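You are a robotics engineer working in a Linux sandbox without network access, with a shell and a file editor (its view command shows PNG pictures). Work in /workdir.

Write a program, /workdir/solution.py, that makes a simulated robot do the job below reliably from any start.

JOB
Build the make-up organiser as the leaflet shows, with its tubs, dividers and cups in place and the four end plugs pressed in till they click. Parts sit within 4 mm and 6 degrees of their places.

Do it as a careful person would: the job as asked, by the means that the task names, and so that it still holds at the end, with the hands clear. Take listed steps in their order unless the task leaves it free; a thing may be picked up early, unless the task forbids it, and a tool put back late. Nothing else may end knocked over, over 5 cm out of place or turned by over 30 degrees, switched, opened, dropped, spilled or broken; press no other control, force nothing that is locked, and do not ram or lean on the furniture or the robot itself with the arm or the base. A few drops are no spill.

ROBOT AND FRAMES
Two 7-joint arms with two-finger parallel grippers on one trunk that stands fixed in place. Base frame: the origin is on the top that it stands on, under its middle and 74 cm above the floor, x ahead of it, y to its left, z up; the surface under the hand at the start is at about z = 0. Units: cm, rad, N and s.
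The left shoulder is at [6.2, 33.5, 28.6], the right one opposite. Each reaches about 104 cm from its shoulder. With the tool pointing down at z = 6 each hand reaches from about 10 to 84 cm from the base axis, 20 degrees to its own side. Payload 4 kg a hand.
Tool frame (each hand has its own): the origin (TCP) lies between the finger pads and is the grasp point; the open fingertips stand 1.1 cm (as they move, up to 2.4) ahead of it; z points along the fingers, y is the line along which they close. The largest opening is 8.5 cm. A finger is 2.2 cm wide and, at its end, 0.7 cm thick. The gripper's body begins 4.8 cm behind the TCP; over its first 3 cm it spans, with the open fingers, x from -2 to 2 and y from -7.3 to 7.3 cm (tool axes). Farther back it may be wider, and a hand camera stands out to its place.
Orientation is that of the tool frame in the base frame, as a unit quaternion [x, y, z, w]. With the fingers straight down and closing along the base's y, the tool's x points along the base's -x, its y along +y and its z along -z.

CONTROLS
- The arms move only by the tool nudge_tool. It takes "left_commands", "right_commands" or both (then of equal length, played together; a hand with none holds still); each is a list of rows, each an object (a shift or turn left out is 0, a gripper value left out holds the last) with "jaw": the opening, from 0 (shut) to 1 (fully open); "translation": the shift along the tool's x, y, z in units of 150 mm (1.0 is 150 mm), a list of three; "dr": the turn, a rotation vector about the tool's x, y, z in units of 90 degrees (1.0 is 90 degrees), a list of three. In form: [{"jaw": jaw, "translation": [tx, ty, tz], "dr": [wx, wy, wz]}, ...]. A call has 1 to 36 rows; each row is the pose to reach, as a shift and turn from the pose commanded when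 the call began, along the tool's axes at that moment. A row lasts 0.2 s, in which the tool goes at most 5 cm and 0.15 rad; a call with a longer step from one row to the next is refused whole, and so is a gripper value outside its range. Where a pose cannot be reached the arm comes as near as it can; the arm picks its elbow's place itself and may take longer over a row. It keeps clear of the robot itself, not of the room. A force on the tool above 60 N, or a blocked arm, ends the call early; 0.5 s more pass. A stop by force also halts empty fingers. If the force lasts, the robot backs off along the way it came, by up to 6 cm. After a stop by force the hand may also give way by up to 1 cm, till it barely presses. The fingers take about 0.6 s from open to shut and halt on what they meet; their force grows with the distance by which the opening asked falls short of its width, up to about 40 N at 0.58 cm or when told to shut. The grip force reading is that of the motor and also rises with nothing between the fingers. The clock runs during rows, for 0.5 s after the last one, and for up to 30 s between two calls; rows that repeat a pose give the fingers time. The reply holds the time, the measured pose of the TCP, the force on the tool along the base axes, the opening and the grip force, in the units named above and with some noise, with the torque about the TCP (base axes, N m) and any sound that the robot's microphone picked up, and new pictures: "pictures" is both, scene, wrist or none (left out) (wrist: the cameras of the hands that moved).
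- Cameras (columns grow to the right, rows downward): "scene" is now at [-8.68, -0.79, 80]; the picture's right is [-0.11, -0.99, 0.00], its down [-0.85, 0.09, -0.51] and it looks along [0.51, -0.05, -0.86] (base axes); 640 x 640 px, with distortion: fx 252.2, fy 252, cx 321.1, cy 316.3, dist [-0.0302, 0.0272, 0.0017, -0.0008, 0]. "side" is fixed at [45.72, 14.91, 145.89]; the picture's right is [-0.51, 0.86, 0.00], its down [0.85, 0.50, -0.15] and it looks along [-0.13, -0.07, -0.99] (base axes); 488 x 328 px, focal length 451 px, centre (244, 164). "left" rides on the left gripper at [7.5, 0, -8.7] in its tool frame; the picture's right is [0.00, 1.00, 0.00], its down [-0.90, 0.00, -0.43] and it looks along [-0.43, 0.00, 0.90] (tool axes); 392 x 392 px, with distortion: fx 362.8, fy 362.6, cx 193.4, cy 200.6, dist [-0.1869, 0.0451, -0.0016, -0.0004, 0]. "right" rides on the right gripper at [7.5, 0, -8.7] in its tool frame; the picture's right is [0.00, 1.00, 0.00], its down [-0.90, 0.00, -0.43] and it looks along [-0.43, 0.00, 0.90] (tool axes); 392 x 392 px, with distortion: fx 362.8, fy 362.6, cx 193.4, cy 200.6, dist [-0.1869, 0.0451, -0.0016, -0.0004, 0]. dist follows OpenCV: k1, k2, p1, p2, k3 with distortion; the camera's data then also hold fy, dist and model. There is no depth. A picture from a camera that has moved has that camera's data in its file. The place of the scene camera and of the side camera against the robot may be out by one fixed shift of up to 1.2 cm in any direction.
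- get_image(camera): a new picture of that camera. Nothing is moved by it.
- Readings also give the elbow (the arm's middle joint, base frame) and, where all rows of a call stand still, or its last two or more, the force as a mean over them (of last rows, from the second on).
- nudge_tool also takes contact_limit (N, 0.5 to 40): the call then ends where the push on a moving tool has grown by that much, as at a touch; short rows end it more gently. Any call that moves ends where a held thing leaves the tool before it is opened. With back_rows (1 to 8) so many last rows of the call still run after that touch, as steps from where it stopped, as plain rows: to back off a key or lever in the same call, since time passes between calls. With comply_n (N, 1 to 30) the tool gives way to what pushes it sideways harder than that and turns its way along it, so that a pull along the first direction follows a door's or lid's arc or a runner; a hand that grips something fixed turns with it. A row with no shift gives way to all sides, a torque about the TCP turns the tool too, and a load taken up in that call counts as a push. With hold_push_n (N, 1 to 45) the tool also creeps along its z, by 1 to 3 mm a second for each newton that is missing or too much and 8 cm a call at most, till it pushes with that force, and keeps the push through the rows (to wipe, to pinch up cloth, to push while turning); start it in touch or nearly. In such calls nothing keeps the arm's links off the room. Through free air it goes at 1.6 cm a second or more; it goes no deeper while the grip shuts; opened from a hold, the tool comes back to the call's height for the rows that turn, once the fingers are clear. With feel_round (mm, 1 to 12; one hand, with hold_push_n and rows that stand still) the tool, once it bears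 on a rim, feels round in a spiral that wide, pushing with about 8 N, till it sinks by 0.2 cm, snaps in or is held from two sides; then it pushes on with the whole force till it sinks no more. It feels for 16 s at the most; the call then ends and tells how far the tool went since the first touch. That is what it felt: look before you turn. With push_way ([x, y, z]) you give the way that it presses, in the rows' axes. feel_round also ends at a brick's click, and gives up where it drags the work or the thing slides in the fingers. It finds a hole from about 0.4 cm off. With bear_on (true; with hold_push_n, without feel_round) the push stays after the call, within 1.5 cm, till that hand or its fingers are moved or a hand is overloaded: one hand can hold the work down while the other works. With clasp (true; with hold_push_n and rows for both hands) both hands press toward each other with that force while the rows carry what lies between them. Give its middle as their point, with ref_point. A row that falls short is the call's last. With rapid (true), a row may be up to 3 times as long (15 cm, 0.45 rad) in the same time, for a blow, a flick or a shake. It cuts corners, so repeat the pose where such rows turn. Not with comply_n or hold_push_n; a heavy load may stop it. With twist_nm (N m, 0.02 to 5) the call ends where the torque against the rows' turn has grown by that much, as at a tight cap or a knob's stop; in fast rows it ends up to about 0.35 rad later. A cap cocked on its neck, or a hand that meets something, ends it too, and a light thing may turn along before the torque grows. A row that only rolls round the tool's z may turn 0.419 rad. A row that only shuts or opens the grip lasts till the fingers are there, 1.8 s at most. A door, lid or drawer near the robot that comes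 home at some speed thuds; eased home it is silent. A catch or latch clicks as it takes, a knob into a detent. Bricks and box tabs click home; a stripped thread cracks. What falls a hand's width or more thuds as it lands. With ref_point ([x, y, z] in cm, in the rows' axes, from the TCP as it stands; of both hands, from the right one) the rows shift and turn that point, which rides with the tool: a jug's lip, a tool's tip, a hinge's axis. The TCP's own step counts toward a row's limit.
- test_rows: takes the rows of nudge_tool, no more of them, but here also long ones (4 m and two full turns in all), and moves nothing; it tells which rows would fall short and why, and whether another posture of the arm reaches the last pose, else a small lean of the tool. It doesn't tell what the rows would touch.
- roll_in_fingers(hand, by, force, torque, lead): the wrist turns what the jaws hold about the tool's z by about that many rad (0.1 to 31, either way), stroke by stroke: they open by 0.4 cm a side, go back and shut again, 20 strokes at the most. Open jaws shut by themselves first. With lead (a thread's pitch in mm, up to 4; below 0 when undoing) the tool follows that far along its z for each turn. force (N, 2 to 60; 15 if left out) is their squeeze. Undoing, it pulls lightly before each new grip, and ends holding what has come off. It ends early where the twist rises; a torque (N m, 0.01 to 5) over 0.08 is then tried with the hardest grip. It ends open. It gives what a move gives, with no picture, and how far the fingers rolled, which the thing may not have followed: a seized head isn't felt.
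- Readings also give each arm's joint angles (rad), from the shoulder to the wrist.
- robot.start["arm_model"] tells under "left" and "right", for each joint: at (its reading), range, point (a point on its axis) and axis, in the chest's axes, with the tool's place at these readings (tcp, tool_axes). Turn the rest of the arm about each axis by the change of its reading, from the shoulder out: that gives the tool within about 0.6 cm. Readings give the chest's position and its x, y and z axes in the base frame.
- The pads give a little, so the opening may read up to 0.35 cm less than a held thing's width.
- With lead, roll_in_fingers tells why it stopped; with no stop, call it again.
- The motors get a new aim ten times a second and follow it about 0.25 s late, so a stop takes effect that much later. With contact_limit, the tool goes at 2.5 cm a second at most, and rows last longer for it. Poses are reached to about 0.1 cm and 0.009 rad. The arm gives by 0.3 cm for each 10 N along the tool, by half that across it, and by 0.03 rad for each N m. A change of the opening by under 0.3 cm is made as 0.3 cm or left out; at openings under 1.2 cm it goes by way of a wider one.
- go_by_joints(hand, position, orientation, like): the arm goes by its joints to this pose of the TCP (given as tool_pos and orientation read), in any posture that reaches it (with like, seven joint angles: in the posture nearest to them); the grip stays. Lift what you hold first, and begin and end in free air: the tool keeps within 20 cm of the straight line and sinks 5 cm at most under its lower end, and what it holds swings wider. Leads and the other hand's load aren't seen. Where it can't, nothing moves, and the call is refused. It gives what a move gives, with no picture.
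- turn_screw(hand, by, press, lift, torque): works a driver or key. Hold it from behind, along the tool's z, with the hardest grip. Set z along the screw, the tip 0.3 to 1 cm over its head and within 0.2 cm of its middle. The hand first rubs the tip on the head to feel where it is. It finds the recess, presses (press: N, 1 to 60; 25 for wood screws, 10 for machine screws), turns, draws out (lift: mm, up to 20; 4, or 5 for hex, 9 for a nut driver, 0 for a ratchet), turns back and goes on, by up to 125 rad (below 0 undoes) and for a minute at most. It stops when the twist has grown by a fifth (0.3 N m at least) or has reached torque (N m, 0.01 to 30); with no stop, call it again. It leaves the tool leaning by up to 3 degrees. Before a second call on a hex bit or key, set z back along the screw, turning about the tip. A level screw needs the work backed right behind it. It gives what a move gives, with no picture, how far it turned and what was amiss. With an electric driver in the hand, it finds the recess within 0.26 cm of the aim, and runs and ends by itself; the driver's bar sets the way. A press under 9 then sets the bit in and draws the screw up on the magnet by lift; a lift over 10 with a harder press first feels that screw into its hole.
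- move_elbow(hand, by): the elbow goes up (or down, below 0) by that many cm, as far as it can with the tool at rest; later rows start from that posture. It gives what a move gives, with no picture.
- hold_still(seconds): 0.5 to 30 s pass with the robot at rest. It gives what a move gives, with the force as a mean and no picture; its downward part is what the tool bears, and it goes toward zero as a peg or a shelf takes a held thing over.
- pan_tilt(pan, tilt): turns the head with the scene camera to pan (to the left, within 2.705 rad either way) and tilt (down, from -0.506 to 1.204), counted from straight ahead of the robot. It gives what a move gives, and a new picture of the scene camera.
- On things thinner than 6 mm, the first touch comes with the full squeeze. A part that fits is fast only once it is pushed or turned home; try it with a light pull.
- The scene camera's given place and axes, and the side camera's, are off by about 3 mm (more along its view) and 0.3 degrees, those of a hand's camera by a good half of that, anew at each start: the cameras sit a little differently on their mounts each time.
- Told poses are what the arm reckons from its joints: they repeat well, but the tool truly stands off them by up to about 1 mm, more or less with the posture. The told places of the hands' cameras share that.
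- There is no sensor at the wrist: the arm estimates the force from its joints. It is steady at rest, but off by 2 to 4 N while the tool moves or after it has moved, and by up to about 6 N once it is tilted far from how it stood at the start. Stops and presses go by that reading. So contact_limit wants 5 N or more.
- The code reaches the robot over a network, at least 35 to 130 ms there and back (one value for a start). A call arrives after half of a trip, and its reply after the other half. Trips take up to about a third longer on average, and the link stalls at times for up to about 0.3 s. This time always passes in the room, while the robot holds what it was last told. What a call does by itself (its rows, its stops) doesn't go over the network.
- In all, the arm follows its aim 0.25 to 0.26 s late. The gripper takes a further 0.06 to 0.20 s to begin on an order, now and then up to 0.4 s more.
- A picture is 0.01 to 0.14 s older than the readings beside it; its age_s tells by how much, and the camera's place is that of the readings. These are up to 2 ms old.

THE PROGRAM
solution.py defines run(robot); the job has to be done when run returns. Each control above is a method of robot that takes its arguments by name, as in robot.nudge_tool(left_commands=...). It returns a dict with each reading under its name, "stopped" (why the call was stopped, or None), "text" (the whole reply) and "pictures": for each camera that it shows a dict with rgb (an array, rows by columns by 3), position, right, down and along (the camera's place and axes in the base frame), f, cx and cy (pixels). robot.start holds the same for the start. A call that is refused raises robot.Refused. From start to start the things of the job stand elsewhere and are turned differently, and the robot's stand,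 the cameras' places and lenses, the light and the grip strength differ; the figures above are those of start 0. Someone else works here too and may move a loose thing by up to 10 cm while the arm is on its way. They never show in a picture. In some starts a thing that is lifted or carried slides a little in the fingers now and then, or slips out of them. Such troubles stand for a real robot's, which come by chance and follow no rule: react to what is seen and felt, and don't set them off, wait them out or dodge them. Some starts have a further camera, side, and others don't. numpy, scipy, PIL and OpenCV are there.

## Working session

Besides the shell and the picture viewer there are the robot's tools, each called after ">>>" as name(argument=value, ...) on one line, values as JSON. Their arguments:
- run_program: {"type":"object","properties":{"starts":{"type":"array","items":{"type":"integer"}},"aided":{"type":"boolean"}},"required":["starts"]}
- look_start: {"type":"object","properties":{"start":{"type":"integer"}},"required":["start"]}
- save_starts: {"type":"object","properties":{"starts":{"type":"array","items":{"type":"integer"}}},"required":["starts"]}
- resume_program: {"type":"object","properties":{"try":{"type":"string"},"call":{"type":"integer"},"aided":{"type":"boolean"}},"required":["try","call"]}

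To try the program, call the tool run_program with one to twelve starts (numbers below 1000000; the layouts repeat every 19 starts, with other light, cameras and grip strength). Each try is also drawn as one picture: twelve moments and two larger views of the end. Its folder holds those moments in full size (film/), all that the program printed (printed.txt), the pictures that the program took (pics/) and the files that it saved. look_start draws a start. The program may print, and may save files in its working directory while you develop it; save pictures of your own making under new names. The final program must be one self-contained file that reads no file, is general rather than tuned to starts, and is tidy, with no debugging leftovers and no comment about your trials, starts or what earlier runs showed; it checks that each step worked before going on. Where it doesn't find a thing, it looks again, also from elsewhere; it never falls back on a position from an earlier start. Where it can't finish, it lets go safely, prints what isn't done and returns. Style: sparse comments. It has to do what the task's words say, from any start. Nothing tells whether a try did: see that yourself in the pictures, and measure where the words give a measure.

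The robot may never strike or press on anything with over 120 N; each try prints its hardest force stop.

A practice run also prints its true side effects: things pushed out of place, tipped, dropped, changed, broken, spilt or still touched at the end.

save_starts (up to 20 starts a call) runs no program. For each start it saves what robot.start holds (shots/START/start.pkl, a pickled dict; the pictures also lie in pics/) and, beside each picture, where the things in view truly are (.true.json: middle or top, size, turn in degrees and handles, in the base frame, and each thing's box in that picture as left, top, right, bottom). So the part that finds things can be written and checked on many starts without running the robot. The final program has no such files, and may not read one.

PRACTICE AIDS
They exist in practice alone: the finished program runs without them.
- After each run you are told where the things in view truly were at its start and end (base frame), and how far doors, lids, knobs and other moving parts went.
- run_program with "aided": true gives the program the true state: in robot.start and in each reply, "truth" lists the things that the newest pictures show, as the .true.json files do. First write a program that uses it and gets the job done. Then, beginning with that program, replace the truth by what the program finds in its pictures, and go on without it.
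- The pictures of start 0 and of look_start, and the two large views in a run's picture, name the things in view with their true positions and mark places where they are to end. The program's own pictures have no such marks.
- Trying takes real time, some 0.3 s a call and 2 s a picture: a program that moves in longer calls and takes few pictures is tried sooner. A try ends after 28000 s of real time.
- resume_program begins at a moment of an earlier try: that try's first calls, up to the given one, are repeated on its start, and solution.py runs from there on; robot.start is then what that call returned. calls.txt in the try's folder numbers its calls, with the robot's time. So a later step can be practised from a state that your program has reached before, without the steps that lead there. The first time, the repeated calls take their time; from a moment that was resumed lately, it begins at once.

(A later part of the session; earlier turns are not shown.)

```bash
cd /workdir && cat src/b_vision.py
```

```text
# ---------------------------------------------------------------- pictures

MOUNT = pose((7.5, 0, -8.73), (0, -25.5 * DEG, 0)) @ spin(np.pi / 2)
WOOD, TRAY = np.array([0.15, 0.25]), np.array([0.01, 0.04])


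class Camera:
    """What is learnt about a hand's camera: its true seat on the hand and its colour cast."""

    def __init__(self):
        self.mount = MOUNT
        self.cast = np.zeros(2)

    def seat_by_fingers(self, view):
        fingers, tip = Shape(), fingertip(view.gap)
        for s in SIGNS:
            y = s * view.gap / 2
            fingers.line((-0.8, y, tip), (0.8, y, tip), 0.13)
            fingers.line((-1.1, y, tip - 0.4), (-1.1, y, tip - 3.3), 0.24)
            fingers.line((1.1, y + s * 0.645, tip - 0.45), (1.1, y + s * 0.645, tip - 1), 0.14)
            fingers.line((1.1, y + s * 0.15, tip - 0.37), (1.1, y + s * 0.5, tip - 0.37), 0.04)
        found, _ = fit(fingers, view.tool, [view], (0.45, 0.45, 0.45, 0.002, 0.002, 0.002), (0, 1, 2),
                       frame=view.tool @ MOUNT, cover=None)
        return inverse(found) @ view.tool @ self.mount

    def calibrate(self, views):
        seats = [self.seat_by_fingers(view) for view in views]
        self.mount = pose(np.median([seat[:3, 3] for seat in seats], 0)) @ pose(turn=turn_of(MOUNT))
        chroma = np.vstack([view.chroma()[:240:4, ::4].reshape(-1, 2) for view in views])
        counts = cv2.GaussianBlur(np.histogram2d(*chroma.T, 120, [(-0.4, 0.8)] * 2)[0], None, 1.5)
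        pairs = counts * np.roll(counts, np.rint(100 * (WOOD - TRAY)).astype(int), (0, 1))
        self.cast = (np.array(np.unravel_index(pairs.argmax(), pairs.shape)) - 39.5) / 100 - WOOD


class View:
    """One picture of a hand's camera."""

    def __init__(self, reply, hand, camera):
        self.data = data = reply["pictures"][hand]
        self.camera, self.gap = camera, reply[hand + "_finger_gap"]
        axes = np.array([data["right"], data["down"], data["along"]]).T
        self.tool = pose(reply[hand + "_tool_pos"], Rotation.from_matrix(axes @ MOUNT[:3, :3].T).as_rotvec())
        self.rgb = data["rgb"].astype(np.float32)
        self.hand = make_hand(self.gap)
        self.grain = self._edge_directions()
        self._paints = None
        self.clear = np.zeros(self.rgb.shape[:2], np.float32)
        self.clear[2:-2, 2:-2] = 1
        for hull in self.hand.hulls[:-1]:
            self.fill(self.clear, apply(self.tool, hull), 0)
        self.clear = cv2.erode(self.clear, np.ones((9, 9)))

    @property
    def eye(self):
        return (self.tool @ self.camera.mount)[:3, 3]

    def project(self, points):
        local = apply(inverse(self.tool @ self.camera.mount), points)
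        depth = np.maximum(local[..., 2], 0.1)
        x, y = np.clip(local[..., 0] / depth, -1, 1), np.clip(local[..., 1] / depth, -1, 1)
        k1, k2, p1, p2, _ = self.data.get("dist", (0,) * 5)
        r2 = x * x + y * y
        radial = 1 + k1 * r2 + k2 * r2 * r2
        u = self.data["f"] * (x * radial + 2 * p1 * x * y + p2 * (r2 + 2 * x * x))
        v = self.data.get("fy", self.data["f"]) * (y * radial + p1 * (r2 + 2 * y * y) + 2 * p2 * x * y)
        return np.stack([u + self.data["cx"], v + self.data["cy"]], -1)

    def fill(self, image, hull, value):
        cv2.fillConvexPoly(image, cv2.convexHull(np.rint(self.project(hull)).astype(np.int32)), value)

    def shows(self, points, cover):
        """Which points lie in the picture, hidden neither by the hand nor by the (shape, pose) pairs of cover."""
        pixels = self.project(points)
        seen = ((pixels > 4) & (pixels < np.array(self.rgb.shape[1::-1]) - 5)).all(1)
        for shape, T in [] if cover is None else [(self.hand, self.tool), *cover]:
            back = inverse(T)
            seen[seen] = ~shape.hides(apply(back, points[seen]), apply(back, self.eye), 0.06)
        return seen

    def _edge_directions(self):
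        """Per pixel, twice the angle of the edge's normal as a complex number; 1 long at a clear edge."""
        soft = cv2.GaussianBlur(16 * np.sqrt(self.rgb), None, 0.8)
        slope = (cv2.Sobel(soft, -1, 1, 0) + 1j * cv2.Sobel(soft, -1, 0, 1)) / 8
        field = (slope ** 2).sum(2) / ((abs(slope) ** 2).sum(2) + 16)
        return cv2.GaussianBlur(field.real, None, 0.8) + 1j * cv2.GaussianBlur(field.imag, None, 0.8)

    def chroma(self):
        return -np.diff(np.log(cv2.GaussianBlur(self.rgb, None, 0.8) + 8))

    def paint(self, name):
        """Per pixel, how much it looks like that material."""
        if self._paints is None:
            red, yellow = np.moveaxis(self.chroma() - self.camera.cast, 2, 0)
            light = cv2.GaussianBlur(self.rgb.mean(2), None, 0.8)
            bright = np.percentile(light, 85)
            around = cv2.morphologyEx(light, cv2.MORPH_OPEN, cv2.getStructuringElement(cv2.MORPH_ELLIPSE, (27, 27)))
            gold = ramp(yellow - red, 0.15, 0.23) * ramp(light / bright, 0.15, 0.3)
            glare = ramp(light - around, 20, 45) * ramp(light / bright, 1.05, 1.15) * ramp(red, 0.1, 0.05)
            paints = {"gold": np.maximum(gold, glare),
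                      "pink": ramp(red - 0.7 * yellow, 0.07, 0.15) * ramp(yellow, -0.2, -0.1),
                      "black": ramp(light / bright, 0.72, 0.56) * ramp(np.hypot(red - 0.02, yellow - 0.02), 0.2, 0.14),
                      "wood": ramp(yellow, 0.15, 0.2) * (1 - gold)}
            self._paints = {key: value.astype(np.float32) for key, value in paints.items()}
        return self._paints[name]

    def nearest_edges(self, pixels, normals, reach):
        """Offset along each normal to the best edge within reach (px), and that edge's clearness."""
        steps = np.arange(-np.ceil(reach) - 1, np.ceil(reach) + 1.1, 0.5)
        profile = 0
        for aside in (-1, 0, 1):
            at = pixels[:, None] + steps[:, None] * normals[:, None] + aside * (normals[:, ::-1] * (1, -1))[:, None]
            profile = profile + cv2.remap(self.rgb, at.astype(np.float32), None, cv2.INTER_CUBIC,
                                          borderMode=cv2.BORDER_REPLICATE) / 3
        slope = np.linalg.norm(profile[:, 2:] - profile[:, :-2], axis=2)
        before, here, after = slope[:, :-2], slope[:, 1:-1], slope[:, 2:]
        steps = steps[2:-2]
        merit = ((here >= before) & (here > after)) * np.minimum(here, 25) ** 0.7 * np.exp(-1.4 * (steps / reach) ** 2)
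        best = np.arange(len(pixels)), merit.argmax(1)
        between = (before - after)[best] / np.minimum((before - 2 * here + after)[best], -1e-9)
        return steps[best[1]] + 0.25 * np.clip(between, -1, 1), (merit[best] > 0) * ramp(here[best], 2, 12)


def sample(image, pixels):
    column = np.clip(np.rint(pixels[..., 0]).astype(int), 0, image.shape[1] - 1)
    return image[np.clip(np.rint(pixels[..., 1]).astype(int), 0, image.shape[0] - 1), column]


def outline(shape, T, view, cover, frame):
    """The visible edge points of a shape: their pixels, normals and how the pixels move with the pose."""
    eye = apply(inverse(T), view.eye)
    points, tangents = shape.edges(eye)
    free = ~shape.hides(points, eye, -0.02)
    points, tangents = apply(T, points[free]), tangents[free] @ T[:3, :3].T
    pixels = view.project(points)
    along = view.project(points + 0.01 * tangents) - pixels
    length = np.linalg.norm(along, axis=1)
    keep = view.shows(points, cover) & (length > 0.02)
    points, pixels = points[keep], pixels[keep]
    normals = along[keep, ::-1] * (1, -1) / length[keep, None]
    moves = [points + 1e-3 * axis for axis in frame[:3, :3].T]
    moves += [points + 1e-3 * np.cross(axis, points - frame[:3, 3]) for axis in frame[:3, :3].T]
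    return pixels, normals, np.moveaxis(view.project(np.array(moves)) - pixels, 0, 2) / 1e-3


def inward(shape, T, view, pixels, normals):
    """Per edge point, the side of its normal on which the shape lies; 0 away from the silhouette."""
    mask = np.zeros(view.rgb.shape[:2], np.uint8)
    for hull in shape.hulls:
        view.fill(mask, apply(T, hull), 1)
    return sample(mask, pixels + 2.5 * normals).astype(int) - sample(mask, pixels - 2.5 * normals)


def grid_search(shape, T, outlines, spread, axes):
    """The change of pose along the given axes that lays edges on edges and the silhouette round its colour."""
    axes, ranges = list(axes), []
    for axis in axes:
        speed = max(np.percentile(np.linalg.norm(slopes[..., axis], axis=1), 80) for _, (_, _, slopes) in outlines)
        n = int(np.clip(spread[axis] * speed / 1.7, 1, 11 if len(axes) > 2 else 24))
        ranges.append(np.linspace(-spread[axis], spread[axis], 2 * n + 1))
    trials = np.array(list(product(*ranges)), np.float32)
    merit = 0
    thin = 1 + sum(len(pixels) for _, (pixels, _, _) in outlines) // 260
    for view, parts in outlines:
        pixels, normals, slopes = (part[::thin] for part in parts)
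        moved = pixels.astype(np.float32) + np.tensordot(trials, slopes[..., axes].astype(np.float32), (1, 2))
        merit = merit + (sample(view.grain, moved) @ (normals[:, 0] - 1j * normals[:, 1]) ** 2).real
        if shape.paint:
            side = inward(shape, T, view, pixels, normals)
            moved, step, paint = moved[:, side != 0], (1.5 * side[:, None] * normals)[side != 0], view.paint(shape.paint)
            merit = merit + (sample(paint, moved + step) - sample(paint, moved - step)).sum(1)
    change = np.zeros(6)
    change[axes] = trials[np.argmax(merit * (1 - 0.04 * ((trials / spread[axes]) ** 2).sum(1)))]
    return change


def fit(shape, guess, views, spread, search=(), frame=None, cover=()):
    """Fits a shape's edges to the pictures; returns its pose and the share of edges that were found.

    spread is the doubt in the guess: three shifts and three turns along the axes of frame."""
    spread = np.array(spread, float)
    frame = pose(apply(guess, shape.middle)) if frame is None else frame

    def changed(change):
        return frame @ pose(change[:3], change[3:]) @ inverse(frame) @ guess

    def outlines(change):
        found = [(view, outline(shape, changed(change), view, cover, frame)) for view in views]
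        return [(view, parts) for view, parts in found if len(parts[0]) >= 8]

    change = np.zeros(6)
    if search and outlines(change):
        change = grid_search(shape, guess, outlines(change), spread, search)
    for reach in (3, 2, 1.5, 1.5):
        rows, misses, weights = [], [], []
        for view, (pixels, normals, slopes) in outlines(change):
            miss, clearness = view.nearest_edges(pixels, normals, reach)
            rows.append(np.einsum("ni,nik->nk", normals, slopes))
            misses.append(miss)
            weights.append(clearness * min(2, 80 / len(miss)))
        if not rows:
            return guess, 0.0
        rows, misses, weights = np.vstack(rows), np.concatenate(misses), np.concatenate(weights)
        step = np.zeros(6)
        for _ in range(5):
            weighted = rows.T * weights / (1 + ((misses - rows @ step) / (0.3 * reach)) ** 2)
            step = np.linalg.solve(weighted @ rows + np.diag(spread ** -2), weighted @ misses - change / spread ** 2)
        change += step
    agreement = [(sample(view.grain, pixels) * (normals[:, 0] - 1j * normals[:, 1]) ** 2).real
                 for view, (pixels, normals, _) in outlines(change)]
    return changed(change), np.concatenate(agreement).mean() if agreement else 0.0


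def painted(shape, T, views, cover=()):
    """The share of a shape's picture that has its colour."""
    points = apply(T, shape.middle + 0.75 * (shape.points - shape.middle))
    values = [value for view in views
              for value in sample(view.paint(shape.paint), view.project(points[view.shows(points, cover)]))]
    return np.mean(values) if values else 0.0


def contrast(shape, T, views, cover=()):
    """How much more of a shape's colour lies just inside its silhouette than just outside."""
    values = []
    for view in views:
        pixels, normals, _ = outline(shape, T, view, cover, np.eye(4))
        if len(pixels):
            side = inward(shape, T, view, pixels, normals)
            reach = max(1.5, 0.15 * view.data["f"] / np.linalg.norm(view.eye - apply(T, shape.middle)))
            pixels, step, paint = pixels[side != 0], (reach * side[:, None] * normals)[side != 0], view.paint(shape.paint)
            values.extend(sample(paint, pixels + step) - sample(paint, pixels - step))
    return np.mean(values) if values else 0.0


# ---------------------------------------------------------------- finding things

CELL = 0.2
TRAY_HALF, TRAY_FLOOR, TRAY_RIM = (15.1, 16.0), 0.5, 0.9
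FOUND, LIKELY, SURE, CLEAR = 0.22, 0.42, 0.5, 0.62


class Plan:
    """A patch of the table as a raster, rows along y and columns along x."""

    def __init__(self, low, high):
        self.low = np.array(low, float)
        self.x, self.y = np.meshgrid(np.arange(low[0], high[0], CELL), np.arange(low[1], high[1], CELL))

    def cells(self, points):
        return (np.asarray(points)[..., :2] - self.low) / CELL

    def stamp(self, points):
        """The cells under the convex hull of the points."""
        mask = np.zeros(self.x.shape, np.uint8)
        cv2.fillConvexPoly(mask, cv2.convexHull(np.rint(self.cells(points) * 16).astype(np.int32)), 1, shift=4)
        return mask

    def paint(self, views, name, z, cover=()):
        """The mean of the pictures' paint on the level z, where cover doesn't hide it; that level comes out sharp."""
        points = np.dstack([self.x, self.y, np.full_like(self.x, z)])
        hulls = [apply(T, hull) for shape, T in cover for hull in shape.hulls]
        total, weight = 0, 0.05
        for view in views:
            clear = view.clear.copy()
            for hull in hulls:
                if hull[:, 2].max() > z:
                    view.fill(clear, hull, 0)
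            pixels = view.project(points).astype(np.float32)
            seen = cv2.remap(clear, pixels, None, cv2.INTER_LINEAR)
            total, weight = total + seen * cv2.remap(view.paint(name), pixels, None, cv2.INTER_LINEAR), weight + seen
        return (total / weight).astype(np.float32)


def disc(radius):
    size = 2 * int(round(radius / CELL)) + 1
    return cv2.getStructuringElement(cv2.MORPH_ELLIPSE, (size, size))


def foot(kind, T):
    """The height of a part's lowest point."""
    return apply(T, np.vstack([SHAPES[kind].corners, SHAPES[kind].points]))[:, 2].min()


def resting(kind, turn):
    """The pose of a part so turned, lying on z = 0 with its middle over the origin."""
    T = pose(turn=turn)
    middle = apply(T, SHAPES[kind].middle)
    return pose((-middle[0], -middle[1], -foot(kind, T))) @ T


UPRIGHT, ON_STEM, ON_SIDE, TOPPLING, ON_HEAD = ((0, angle * DEG, 0) for angle in (0, 68, 90, 110, 180))
# how a part can rest: its turn, the level where it shows best, the step of headings, how many look alike from afar
RESTS = {"base": [(UPRIGHT, 0.8, 5, 1)],
         "grooved shelf": [(UPRIGHT, 2.6, 5, 1)],
         "ringed shelf": [(UPRIGHT, 2.6, 5, 1)],
         "tub": [(UPRIGHT, 3.0, 6, 1)],
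         "cup": [(UPRIGHT, 4.5, 180, 1), (ON_SIDE, 2.5, 12, 4), (ON_HEAD, 4.5, 180, 1)],
         "divider": [(UPRIGHT, 4.2, 3, 1), (ON_SIDE, 0.3, 5, 1)],
         "post": [(UPRIGHT, (4, 6.5, 8.2), 180, 1), (ON_SIDE, 0.8, 6, 1)],
         "plug": [(UPRIGHT, 2.3, 180, 1), (ON_STEM, 1.3, 180, 12), (ON_SIDE, 1.3, 180, 12), (ON_HEAD, 1.2, 180, 1)]}


def sightings(kind, rest, views, plan, floor, allowed, cover, count):
    """Rough poses on the floor at which a blot of the part's colour has the part's outline."""
    turn, level, step, alike = rest
    shape, T = SHAPES[kind], resting(kind, turn)
    paint = np.mean([plan.paint(views, shape.paint, floor + z, cover) for z in np.atleast_1d(level)], 0) * allowed
    reach = np.linalg.norm(apply(T, shape.corners)[:, :2], axis=1).max() + 1.6
    half = np.ceil(reach / CELL) * CELL
    small = Plan((-half, -half), (half + CELL / 2, half + CELL / 2))
    best, heading = np.full(paint.shape, -1, np.float32), np.zeros(paint.shape)
    for angle in np.arange(0, 180, step) * DEG:
        inside = small.stamp(apply(spin(angle) @ T, shape.corners))
        around = cv2.dilate(inside, disc(1.2)) - cv2.dilate(inside, disc(0.4))
        merit = cv2.filter2D(paint, -1, inside / inside.sum() - around / around.sum(), borderType=cv2.BORDER_CONSTANT)
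        heading[merit > best] = angle
        best = np.maximum(best, merit)
    for _ in range(count):
        cell = np.unravel_index(best.argmax(), best.shape)
        if best[cell] < 0.2:
            return
        x, y = plan.x[cell], plan.y[cell]
        yield [pose((x, y, floor), (0, 0, heading[cell] + 2 * np.pi * i / alike)) @ T for i in range(alike)]
        best[np.hypot(plan.x - x, plan.y - y) < 0.6 * reach] = 0


def facing(views, shape, T, count=4):
    """Of many views, those that show most of a part."""
    if len(views) < count:
        return views
    corners = apply(T, shape.points[::4])
    shown = [(view.shows(corners, ()).mean() - 0.002 * np.linalg.norm(view.eye - T[:3, 3]), i)
             for i, view in enumerate(views)]
    return [views[i] for share, i in sorted(shown, reverse=True)[:count] if share > 0.25]


def holder(kind, T):
    """The tray's stand round the foot of an upright post or divider, as a list of (shape, pose)."""
    return [(HOLDERS[kind], T)] if kind in HOLDERS and T[2, 2] > 0.9 and T[2, 3] < TRAY_RIM else []


def doubt(kind, T, shift):
    """The spread and the search axes for fitting a part that rests on something."""
    height, rocking = (0.25, 0.03) if "shelf" in kind else (0.03, 0.004)
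    if kind in ROUND and abs(T[2, 2]) > 0.9:
        return (shift, shift, height, rocking, rocking, 1e-4), (0, 1)
    return (shift, shift, height, rocking, rocking, shift * (0.3 if kind in ("plug", "cup") else 0.1)), (0, 1, 5)


def settled(kind, T):
    """The same pose, a round part rolled so that its y is level."""
    if kind not in ROUND:
        return T
    return pose(T[:3, 3], (0, 0, np.arctan2(T[1, 2], T[0, 2]))) @ lean(np.arccos(np.clip(T[2, 2], -1, 1)))


def settle(kind, guess, views, cover, shift, askew=False):
    """Refines a rough pose, with askew also in height and lean; returns it with a score from edges and colour."""
    shape = SHAPES[kind]
    cover = [(other, T) for other, T in cover if distance(T, guess) < 25]
    T, _ = fit(shape, guess, views, *doubt(kind, guess, shift), cover=cover + holder(kind, guess))
    cover += holder(kind, T)
    for axes in ((2, 3, 4), (0, 1, 5), (2, 3, 4)) * askew:
        T, _ = fit(shape, T, views, (0.5, 0.5, 0.9, 0.16, 0.16, 0.08), axes, cover=cover)
    T, support = fit(shape, T, views, *doubt(kind, T, 0.25), cover=cover)
    if kind == "plug":  # its few edges drown in glare
        support = (support + contrast(shape, T, views, cover)) / 2
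    return T, support * min(1, painted(shape, T, views, cover) / 0.7)


def find_outline(wood, plan, bands, allowed, span):
    """The pose at which the weighted bands, each a list of (xs, ys) rectangles, cover the most wood."""
    small, best = Plan((-26, -26), (26.1, 26.1)), (-np.inf, None)
    for angle in np.arange(-span, span + 1) * DEG:
        kernel = 0
        for weight, rectangles in bands:
            band = np.max([small.stamp(apply(spin(angle), list(product(xs, ys, [0])))) for xs, ys in rectangles], 0)
            kernel = kernel + band / band.sum() * weight
        merit = cv2.filter2D(wood, -1, kernel, borderType=cv2.BORDER_CONSTANT) * allowed
        cell = np.unravel_index(merit.argmax(), merit.shape)
        if merit[cell] > best[0]:
            best = merit[cell], pose((plan.x[cell], plan.y[cell], 0), (0, 0, angle))
    return best[1]


def find_leaflet(wood, plan):
    """The pose of the middle of the leaflet's foot: a long edge with wood before it and beside it."""
    bands = [(0.7, [((-1.4, -0.2), (-20, 20))]), (0.3, [((0.2, 1.6), (s * 22, s * 24)) for s in SIGNS]),
             (-1, [((0.2, 1.6), (-20, 20))])]
    return find_outline(wood, plan, bands, (abs(plan.x - 52) < 16) & (abs(plan.y) < 25), 8)


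def find_tray(wood, plan, side):
    def frame(a, b):
        x, y = TRAY_HALF
        return [band for s in SIGNS for band in (((s * (x + a), s * (x + b)), (-y, y)), ((-x, x), (s * (y + a), s * (y + b))))]

    return find_outline(wood, plan, [(1, frame(0.1, 0.9)), (-1, frame(-0.9, -0.1))], side * plan.y > 5, 25)
```

```bash
cd /workdir && cat src/c_motion.py
```

```text
# ---------------------------------------------------------------- moving the arms

SHOULDER = np.array([6, 33, 28.58])
UPPER_ARM, FOREARM, HAND_LENGTH = 42.08, 31.43, 30.95
OPEN = 8.5
TALL = 150
MARGINS = (0.25, 0.7, 1.4, 2.6)
SAG = 1.4  # room for a held part to slide down in the fingers


class Trouble(Exception):
    """A step went wrong in a way that calls for a fresh look and another try."""


def pointing(at, heading, tilt=0.0):
    """A tool pose with the fingers down; a positive tilt leans the wrist to the camera's side."""
    return pose(at, (0, 0, heading)) @ lean(-tilt) @ DOWN


def joint_angles(tools, side):
    """The joints for an array of tool poses, with the elbow straight above the line from shoulder to wrist."""
    mirror = np.diag([1, side, 1, 1])
    tools = mirror @ np.asarray(tools) @ mirror
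    wrist = tools[:, :3, 3] - HAND_LENGTH * tools[:, :3, 2] - SHOULDER
    span = np.linalg.norm(wrist, axis=1)
    azimuth = np.arctan2(wrist[:, 1], wrist[:, 0])
    elbow = np.arccos(np.clip((span ** 2 - UPPER_ARM ** 2 - FOREARM ** 2) / (2 * UPPER_ARM * FOREARM), -1, 1))
    upper = np.arccos(wrist[:, 2] / span) - np.arctan2(FOREARM * np.sin(elbow), UPPER_ARM + FOREARM * np.cos(elbow))
    forearm = Rotation.from_euler("ZY", np.c_[azimuth, upper + elbow]).as_matrix()
    W = forearm.transpose(0, 2, 1) @ tools[:, :3, :3] * (-1, -1, 1)
    return np.c_[-azimuth, upper, 0 * span, elbow, np.arctan2(W[:, 1, 2], W[:, 0, 2]),
                 np.arccos(np.clip(W[:, 2, 2], -1, 1)), np.arctan2(W[:, 2, 1], -W[:, 2, 0])]


def joint_room(tools, side):
    """How far (rad) the tightest joint is from its working range; below 0 the pose is out of reach."""
    q = joint_angles(tools, side)
    return np.min([1.5 - abs(q[:, 0]), q[:, 3] - 0.3, 2.49 - q[:, 3], 1.9 - abs(q[:, 4]), q[:, 5] - 0.3,
                   2.0 - q[:, 5], 2.85 - abs(q[:, 6])], 0)


def box_points(low, high, pitch):
    """Points on a box's faces."""
    axes = [np.linspace(a, b, int(np.ceil((b - a) / pitch)) + 1) for a, b in zip(low, high)]
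    points = np.stack(np.meshgrid(*axes), -1).reshape(-1, 3)
    return points[((points == low) | (points == high)).any(1)]


def hand_points(gap):
    """Points on the outside of fingers, palm, camera and wrist, in the tool's frame."""
    boxes = [(box, 0.75 if box[5] > 0.8 else 1.3) for box in np.array(make_hand(gap).boxes)]
    boxes += [(np.array(box), 2) for box in ((4, -3, -12.5, 10.8, 3, -7.5), (-6, -3.5, -12, -2, 3.5, -7),
                                             (-4, -4, -17, 4, 4, -8.5), (0, -5.7, -17, 8.8, 5.7, -13.5))]
    boxes.append((np.array((-4.5, -4.5, -35, 4.5, 4.5, -17)), 3))
    return np.vstack([box_points(box[:3], box[3:], pitch) for box, pitch in boxes])


class Terrain:
    """The height of whatever stands in the way, widened by each of the margins."""

    def __init__(self, plan, height):
        self.plan = plan
        self.levels = [cv2.dilate(height.astype(np.float32), disc(margin)) + 0.5 * margin for margin in MARGINS]

    def lift(self, tools, points):
        """For each margin and tool pose, how far it has to rise for the points to be clear."""
        tools = np.asarray(tools, np.float32)
        points = points.astype(np.float32) @ tools[:, :3, :3].transpose(0, 2, 1) + tools[:, None, :3, 3]
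        cells = self.plan.cells(points)
        return np.array([(sample(level, cells) - points[..., 2]).max(1) for level in self.levels])


def between(A, B, step=4.0, turn=0.12, extra_turns=0):
    """Poses from A to B that start and end gently, turning about the vertical the short way or a longer one."""
    heading = (heading_of(B) - heading_of(A) + np.pi) % (2 * np.pi) - np.pi + 2 * np.pi * extra_turns
    rest = turn_of(inverse(A) @ spin(-heading) @ B)
    n = int(np.ceil(1.3 * max(distance(A, B) / step, (abs(heading) + np.linalg.norm(rest)) / turn, 0.1)))
    speed = np.minimum(1, (0.5 + np.minimum(np.arange(n), np.arange(n)[::-1])) / (0.2 * n))
    path = []
    for share in np.cumsum(speed) / speed.sum():
        T = spin(share * heading) @ A @ pose(turn=share * rest)
        T[:3, 3] = A[:3, 3] + share * (B[:3, 3] - A[:3, 3])
        path.append(T)
    return path


def arch(across, terrain, points, floor, low):
    """The poses raised over the floor and over what lies under them, closely if low."""
    z = np.array([T[2, 3] for T in across])
    lifts = terrain.lift(across, points)[:3 if low else 4] + (0.3 + SAG * low)
    lift = np.where(lifts < TALL / 2, lifts, -np.inf).max(0)
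    lift[lifts[0] >= TALL / 2] = TALL
    need = z + np.maximum(lift, [floor - apply(T, points)[:, 2].min() for T in across])
    need = np.maximum(need, min(z[0], z[-1]) if low else z)
    need[[0, -1]] = np.maximum(need, z)[[0, -1]]
    rows = np.arange(len(z))
    if not low:
        need = np.minimum(np.maximum.accumulate(need), np.maximum.accumulate(need[::-1])[::-1])
    need = (need - (3 if low else 2) * np.maximum(abs(rows - rows[:, None]) - 1, 0)).max(1)
    return [raised(T, by) for T, by in zip(across, need - z)]


def route(A, B, side, terrain, points, carrying):
    """A way up from A, across and down to B that keeps the points clear; None if there is none.

    What is carried goes low and slowly, so that it would not fall far."""
    def leg(start, end):
        ways = [between(start, end, step, extra_turns=extra) for extra in (0, 1, -1)]
        return max(ways, key=lambda way: min(room, joint_room(way, side).min()))

    floor, step = (3.3, 2) if carrying else (10.5, 4)
    room = min(0, *joint_room([A, B], side)) - 0.02
    hub = pointing((40, 20 * side, max(A[2, 3], B[2, 3])), np.pi)
    for stops, higher in product(([A, B], [A, hub, B]), (0, 6, 14)):
        across = [A] + [T for start, end in zip(stops, stops[1:]) for T in leg(start, end)]
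        across = arch(across, terrain, points, floor + higher, carrying)
        if max(T[2, 3] for T in across) < 50 and joint_room(across, side).min() > room:
            return between(A, across[0], 3) + across[1:] + between(across[-1], B, 0.75 * step)
    return None


class Arm:
    def __init__(self, robot, name, side):
        self.robot, self.name, self.side = robot, name, side
        self.camera = Camera()
        self.load, self.grip, self.origin, self.clicked = None, None, None, False
        self.home = pointing((45, 43 * side, 32), np.pi)
        self.read(robot.start)
        self.aim = self.at

    def read(self, reply):
        self.reply = reply
        self.at = pose(reply[self.name + "_tool_pos"], Rotation.from_quat(reply[self.name + "_orientation"]).as_rotvec())
        self.gap = reply[self.name + "_finger_gap"]
        self.swivel = abs(reply[self.name + "_joint angles"][2])
        self.clicked |= any(sound in str(reply.get("heard")) for sound in ("snap", "click"))

    def points(self, gap=None):
        """Points on the hand and on what it holds, in the tool's frame."""
        points = hand_points(self.gap if gap is None else gap)
        if self.load:
            return np.vstack([points, apply(self.grip, np.vstack([self.load.shape.points, self.load.shape.corners]))])
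        return points

    def call(self, path, gap=None, **options):
        """Plays one call's worth of poses; tells whether the tool got to the last."""
        steps = [inverse(self.aim) @ T for T in path]
        rows = [{"translation": (step[:3, 3] / 15).round(6).tolist(),
                 "dr": (turn_of(step) / (np.pi / 2)).round(6).tolist()} for step in steps]
        if gap is not None:
            rows[0]["jaw"] = float(np.clip(gap / OPEN, 0, 1))
        self.read(self.robot.nudge_tool(**{self.name + "_commands": rows}, **options))
        stopped, error = self.reply["stopped"], inverse(path[-1]) @ self.at
        arrived = not stopped and np.linalg.norm(error[:3, 3]) < 0.8 and np.linalg.norm(turn_of(error)) < 0.06
        # rows count from the commanded pose, which the reading shows only with some scatter
        trust = 0.3 + 0.6 * ramp(distance(self.aim, path[-1]), 3, 20)
        self.aim = path[-1] @ pose(trust * error[:3, 3], 0.3 * turn_of(error)) if arrived else self.at
        if self.load and "left the" in (stopped or ""):
            self.load = None
            raise Trouble("the part slipped out of the fingers")
        return arrived

    def follow(self, path, gap=None, look=False, **options):
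        """Plays a path of any length; with look, takes a picture at its end."""
        path = list(path) + [path[-1]] * 2 * look
        while path:
            n = 1
            while n < min(len(path), 36) and np.linalg.norm(turn_of(inverse(self.aim) @ path[n])) < 2.9:
                n += 1
            part, path = path[:n], path[n:]
            if not self.call(part, gap, **options, **({"pictures": "wrist"} if look and not path else {})):
                return False
        return True

    def go(self, path, gap=None, look=False):
        """Follows a path that ought to be free."""
        if not self.follow(path, gap, look):
            raise Trouble(f"the {self.name} arm was held up: {self.reply['stopped'] or 'out of reach'}")
        return View(self.reply, self.name, self.camera) if look else None

    def move(self, target, gap=None, look=False, step=3.0):
        return self.go(between(self.aim, target, step), gap, look)

    def feel(self, target, step, limit):
        """Goes straight toward the target till a touch; tells whether it got there untouched."""
        return self.follow(between(self.aim, target, step, 0.05), contact_limit=limit)

    def push(self, force, rows=5, **options):
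        """Bears straight down with that force."""
        self.call([self.aim] * rows, hold_push_n=force, push_way=(-self.aim[2, :3]).tolist(), **options)
        self.aim = self.at

    def rise(self, by):
        """Goes straight up. A push leaves the commanded pose below the measured one, so it may take more than one go."""
        target = raised(self.at, by)
        for _ in range(3):
            self.follow(between(self.aim, target, 1.2))
            self.aim = self.at
            if self.at[2, 3] > target[2, 3] - 0.5:
                return

    def jaws(self, gap):
        self.call([self.aim] * 3, gap)

    def unwind(self, target):
        """Takes the plain posture at the target, by the joints."""
        like = joint_angles([target], self.side)[0].tolist()
        self.read(self.robot.go_by_joints(hand=self.name, position=target[:3, 3].tolist(), like=like,
                                          orientation=Rotation.from_matrix(target[:3, :3]).as_quat().tolist()))
        self.aim = self.at
```

```bash
cd /workdir && cat src/d_scene.py
```

```text
# ---------------------------------------------------------------- what stands where

STOCK = {"ringed shelf": 1, "base": 1, "grooved shelf": 1, "tub": 2, "cup": 2, "divider": 2, "post": 8, "plug": 4}
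FLOORS = {"base": 0.8, "grooved shelf": 1.8, "ringed shelf": 1.8}
LEAFLET_HALF_WIDTH, LEAFLET_HEIGHT, LEAFLET_SLOPE = 22, 28, 2.4
ON_POSTS, ON_RIM = 7.8, 1.6


class Part:
    def __init__(self, kind, T, score=1.0):
        self.kind, self.shape, self.pose, self.score = kind, SHAPES[kind], T, score
        self.clicked = False

    @property
    def middle(self):
        return apply(self.pose, self.shape.middle)

    @property
    def corners(self):
        return apply(self.pose, self.shape.corners)

    def encloses(self, point):
        return (abs(apply(inverse(self.pose), point) - self.shape.middle) < np.ptp(self.shape.corners, axis=0) / 2 + 0.5).all()


class Scene:
    def __init__(self):
        self.plan = Plan((-4, -84), (84, 84))
        self.loose, self.built, self.racks = [], [], []
        self.leaflet = pose((45, 0, 0))
        self.left, self.right, self.far = 62, -58, 64
        self.ground, self.trays, self.bare = (np.zeros(self.plan.x.shape, np.float32) for _ in range(3))

    @property
    def parts(self):
        return self.built + self.loose

    @property
    def top(self):
        """The base or the last shelf that was put on."""
        return [part for part in self.built if part.kind in FLOORS][-1]

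    def cover(self, but=None):
        return [(part.shape, part.pose) for part in self.parts if part is not but]

    def missing(self, kind):
        return STOCK[kind] - sum(part.kind == kind for part in self.parts)

    def behind_leaflet(self):
        """Per cell, how far it lies behind the leaflet's foot; below 0 where the leaflet isn't."""
        local = apply(inverse(self.leaflet), np.dstack([self.plan.x, self.plan.y, 0 * self.plan.x]))
        return np.where(abs(local[..., 1]) < LEAFLET_HALF_WIDTH, local[..., 0], -1)

    def learn_room(self, views):
        wood = self.plan.paint(views, "wood", TRAY_FLOOR)
        self.leaflet = find_leaflet(wood, self.plan)
        for side in SIGNS:
            corners = [(a * TRAY_HALF[0], b * TRAY_HALF[1], 0) for a, b in product(SIGNS, SIGNS)]
            self.trays += self.plan.stamp(apply(find_tray(wood, self.plan, side), corners))
        self.ground = np.where(cv2.erode(self.trays, disc(0.6)), TRAY_FLOOR, TRAY_RIM * self.trays)
        self.bare = (cv2.blur(wood, (5, 5)) > 0.6) & (self.trays == 0) & (self.behind_leaflet() < 0)

    def grounded(self, kind, T):
        """The pose lowered or raised on to the tray or the table under it."""
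        on_tray = sample(self.trays, self.plan.cells(apply(T, SHAPES[kind].middle)))
        return raised(T, TRAY_FLOOR * (0.5 if "shelf" in kind else on_tray) - foot(kind, T))

    def examine(self, kind, guess, views, shift=0.9, askew=False, but=None):
        return Part(kind, *settle(kind, guess, facing(views, SHAPES[kind], guess), self.cover(but), shift, askew))

    def leaning(self, part, views, handicap, but=None):
        """The part as it is seen to lean on something, if that fits better in spite of the handicap."""
        askew = self.examine(part.kind, part.pose, views, 0.4, True, but)
        askew.score -= handicap
        return max(part, askew, key=lambda part: part.score)

    def candidates(self, kind, rest, views, platform, near, count):
        """Fits of a part that rests in that way on the platform, or else on the table or a tray."""
        allowed, floors = self.behind_leaflet() < 0, [TRAY_FLOOR / 2]
        if platform:
            allowed = cv2.dilate(self.plan.stamp(platform.corners), disc(2))
            floors = platform.pose[2, 3] + FLOORS[platform.kind] + np.array([ON_POSTS] if kind in FLOORS else [0, ON_RIM])
        plan = Plan(near.middle[:2] - 16, near.middle[:2] + 16) if near else self.plan
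        allowed = sample(allowed, self.plan.cells(np.dstack([plan.x, plan.y])))
        for floor in floors:
            for guesses in sightings(kind, rest, views, plan, floor, allowed, self.cover(), count):
                fits = [self.examine(kind, T if platform else self.grounded(kind, T), views) for T in guesses]
                part = max(fits, key=lambda part: part.score)
                if platform and part.score > FOUND:
                    yield self.leaning(part, views, 0.03)
                elif not any(base.encloses(part.middle * (1, 1, 0)) for base in self.built[:1]):
                    yield part

    def is_new(self, part):
        return self.missing(part.kind) and not any(other.encloses(part.middle) for other in self.parts
                                                   if other.shape.paint == part.shape.paint)

    def discover(self, views, platform=None, close_to=None):
        """Adds the missing parts that the views clearly show; returns the doubtful sightings.

        Only views taken close to a sighting settle a doubt, or tell how a plug rests."""
        doubtful = []
        for tipped, paint in product((True,) if close_to else (False, True), ("black", "pink", "gold")):
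            kinds = [kind for kind in STOCK if SHAPES[kind].paint == paint and self.missing(kind)]
            count = 2 + sum(map(self.missing, kinds)) * (not close_to)
            found = [part for kind in kinds for rest in RESTS[kind][:None if tipped else 1] if tipped or kind != "plug"
                     for part in self.candidates(kind, rest, views, platform, close_to or platform, count)]
            if close_to:
                found += [self.examine(close_to.kind, close_to.pose, views)] * (close_to.kind in kinds)
                found = [part for part in found if np.linalg.norm(part.middle - close_to.middle) < 5]
            found = [self.leaning(part, views, 0.08) if tipped and FOUND < part.score < CLEAR and self.is_new(part)
                     and (close_to or part.kind != "plug") else part for part in found]
            for part in sorted(found, key=lambda part: -part.score):
                enough = LIKELY if close_to else np.inf if part.kind == "plug" else SURE if tipped else CLEAR
                if part.score > enough and self.is_new(part):
                    part.pose = settled(part.kind, part.pose)
                    (self.built if part.kind == "base" else self.loose).append(part)
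                elif tipped and part.score > FOUND:
                    doubtful.append(part)
        return sorted(filter(self.is_new, doubtful), key=lambda part: -part.score)

    def recheck(self, views):
        """Forgets the loose parts that are no longer seen where they were."""
        for part in list(self.loose):
            seen = self.examine(part.kind, part.pose, views, 0.4, but=part)
            if seen.score < min(0.45, 0.7 * part.score):
                self.forget(part)
            elif distance(seen.pose, part.pose) > 0.3:
                part.pose = seen.pose

    def measure_stack(self, views, support, shift, guess=None, cover=()):
        """Fits the part that is built on, with its posts, and takes the fit over if it is good; returns its score."""
        guess = support.pose if guess is None else guess
        shape, cover = Shape(), list(cover)
        for part in self.built:
            place = inverse(support.pose) @ part.pose
            if part is support or (part.kind == "post" and place[2, 3] > 0):
                shape.include(part.shape, place[:3, 3])
            else:
                cover.append((part.shape, guess @ place))
        guess = raised(guess, -self.built[0].pose[2, 3])
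        T, score = fit(shape, guess, views, (shift, shift, 0.02, 0.001, 0.001, shift / 15), (0, 1, 5), cover=cover)
        if score > SURE:
            change = pose(T[:3, 3], (0, 0, heading_of(T))) @ inverse(support.pose)
            for part in self.built:
                part.pose = change @ part.pose
        return score

    def find_stack(self, views):
        """Brings the organiser's pose up to date, wherever it is seen."""
        top = self.top
        found = sightings(top.kind, RESTS[top.kind][0], views, self.plan, top.pose[2, 3], self.behind_leaflet() < 0, (), 3)
        for guess, in chain([[top.pose]], found):
            guess = guess @ spin(np.pi * (guess[:3, 0] @ top.pose[:3, 0] < 0))
            if self.measure_stack(facing(views, top.shape, guess), top, 0.9, guess) > SURE:
                return

    def forget(self, part):
        """Notes that a loose part has gone from its place; its stand stays behind."""
        self.loose.remove(part)
        for shape, T in holder(part.kind, part.pose):
            corners = apply(T, shape.corners)
            self.ground = np.maximum(self.ground, self.plan.stamp(corners) * corners[:, 2].max())
            self.racks += [T] * (part.kind == "divider")

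    def take(self, part):
        self.forget(part)
        if part.kind not in (*HOLDERS, "plug") and foot(part.kind, part.pose) < TRAY_RIM:
            self.bare |= self.plan.stamp(part.corners) > 0

    def free_spots(self, radius):
        """A few roomy places to each side, on the table or a tray, with nothing within the radius."""
        plan = self.plan
        level = cv2.morphologyEx(self.ground, cv2.MORPH_GRADIENT, disc(CELL)) == 0
        busy = np.max([plan.stamp(part.corners) for part in self.parts], 0)
        room = CELL * cv2.distanceTransform((self.bare & level & (busy == 0)).astype(np.uint8), cv2.DIST_L2, 5)
        merit = np.minimum(CELL * cv2.distanceTransform(1 - busy, cv2.DIST_L2, 5), 12) + np.minimum(room, radius + 3)
        merit = (room > radius) * (merit + 30 - 0.3 * np.hypot(plan.x - 34, 0.6 * plan.y)) * (plan.x > 15) * (abs(plan.y) < 55)
        for side in SIGNS * 3:
            cell = np.unravel_index((merit * (side * plan.y > 0)).argmax(), merit.shape)
            if merit[cell] > 0:
                yield pose((plan.x[cell], plan.y[cell], self.ground[cell]))
            merit[np.hypot(plan.x - plan.x[cell], plan.y - plan.y[cell]) < 10] = 0

    def terrain(self, other_arm, but=None):
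        """What an arm has to keep clear of while the other one is at home."""
        plan = self.plan
        height = np.maximum(self.ground, np.minimum(LEAFLET_SLOPE * self.behind_leaflet(), LEAFLET_HEIGHT))
        solids = self.cover(but) + [stand for part in self.loose for stand in holder(part.kind, part.pose)]
        for shape, T in solids:
            for hull in shape.hulls:
                hull = apply(T, hull)
                height = np.maximum(height, plan.stamp(hull) * np.float32(hull[:, 2].max()))
        for side in SIGNS:
            height[np.hypot(plan.x - SHOULDER[0], plan.y - side * SHOULDER[1]) < 5.5] = 36
        other = np.vstack([apply(other_arm.home, other_arm.points()), SHOULDER * (1, other_arm.side, 1)])
        height[plan.stamp(other) > 0] = TALL
        height[(plan.x < 2) | (plan.x > self.far) | (plan.y < self.right) | (plan.y > self.left)] = TALL
        return Terrain(plan, height)

    def set_bounds(self):
        """Walls may stand close by, so the arms keep near the area in which things were seen."""
        corners = np.vstack([part.corners for part in self.parts])
        self.left, self.right = max(60, corners[:, 1].max() + 10), min(-55, corners[:, 1].min() - 10)
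        self.far = max(self.leaflet[0, 3] + 17, corners[:, 0].max() + 5)
```

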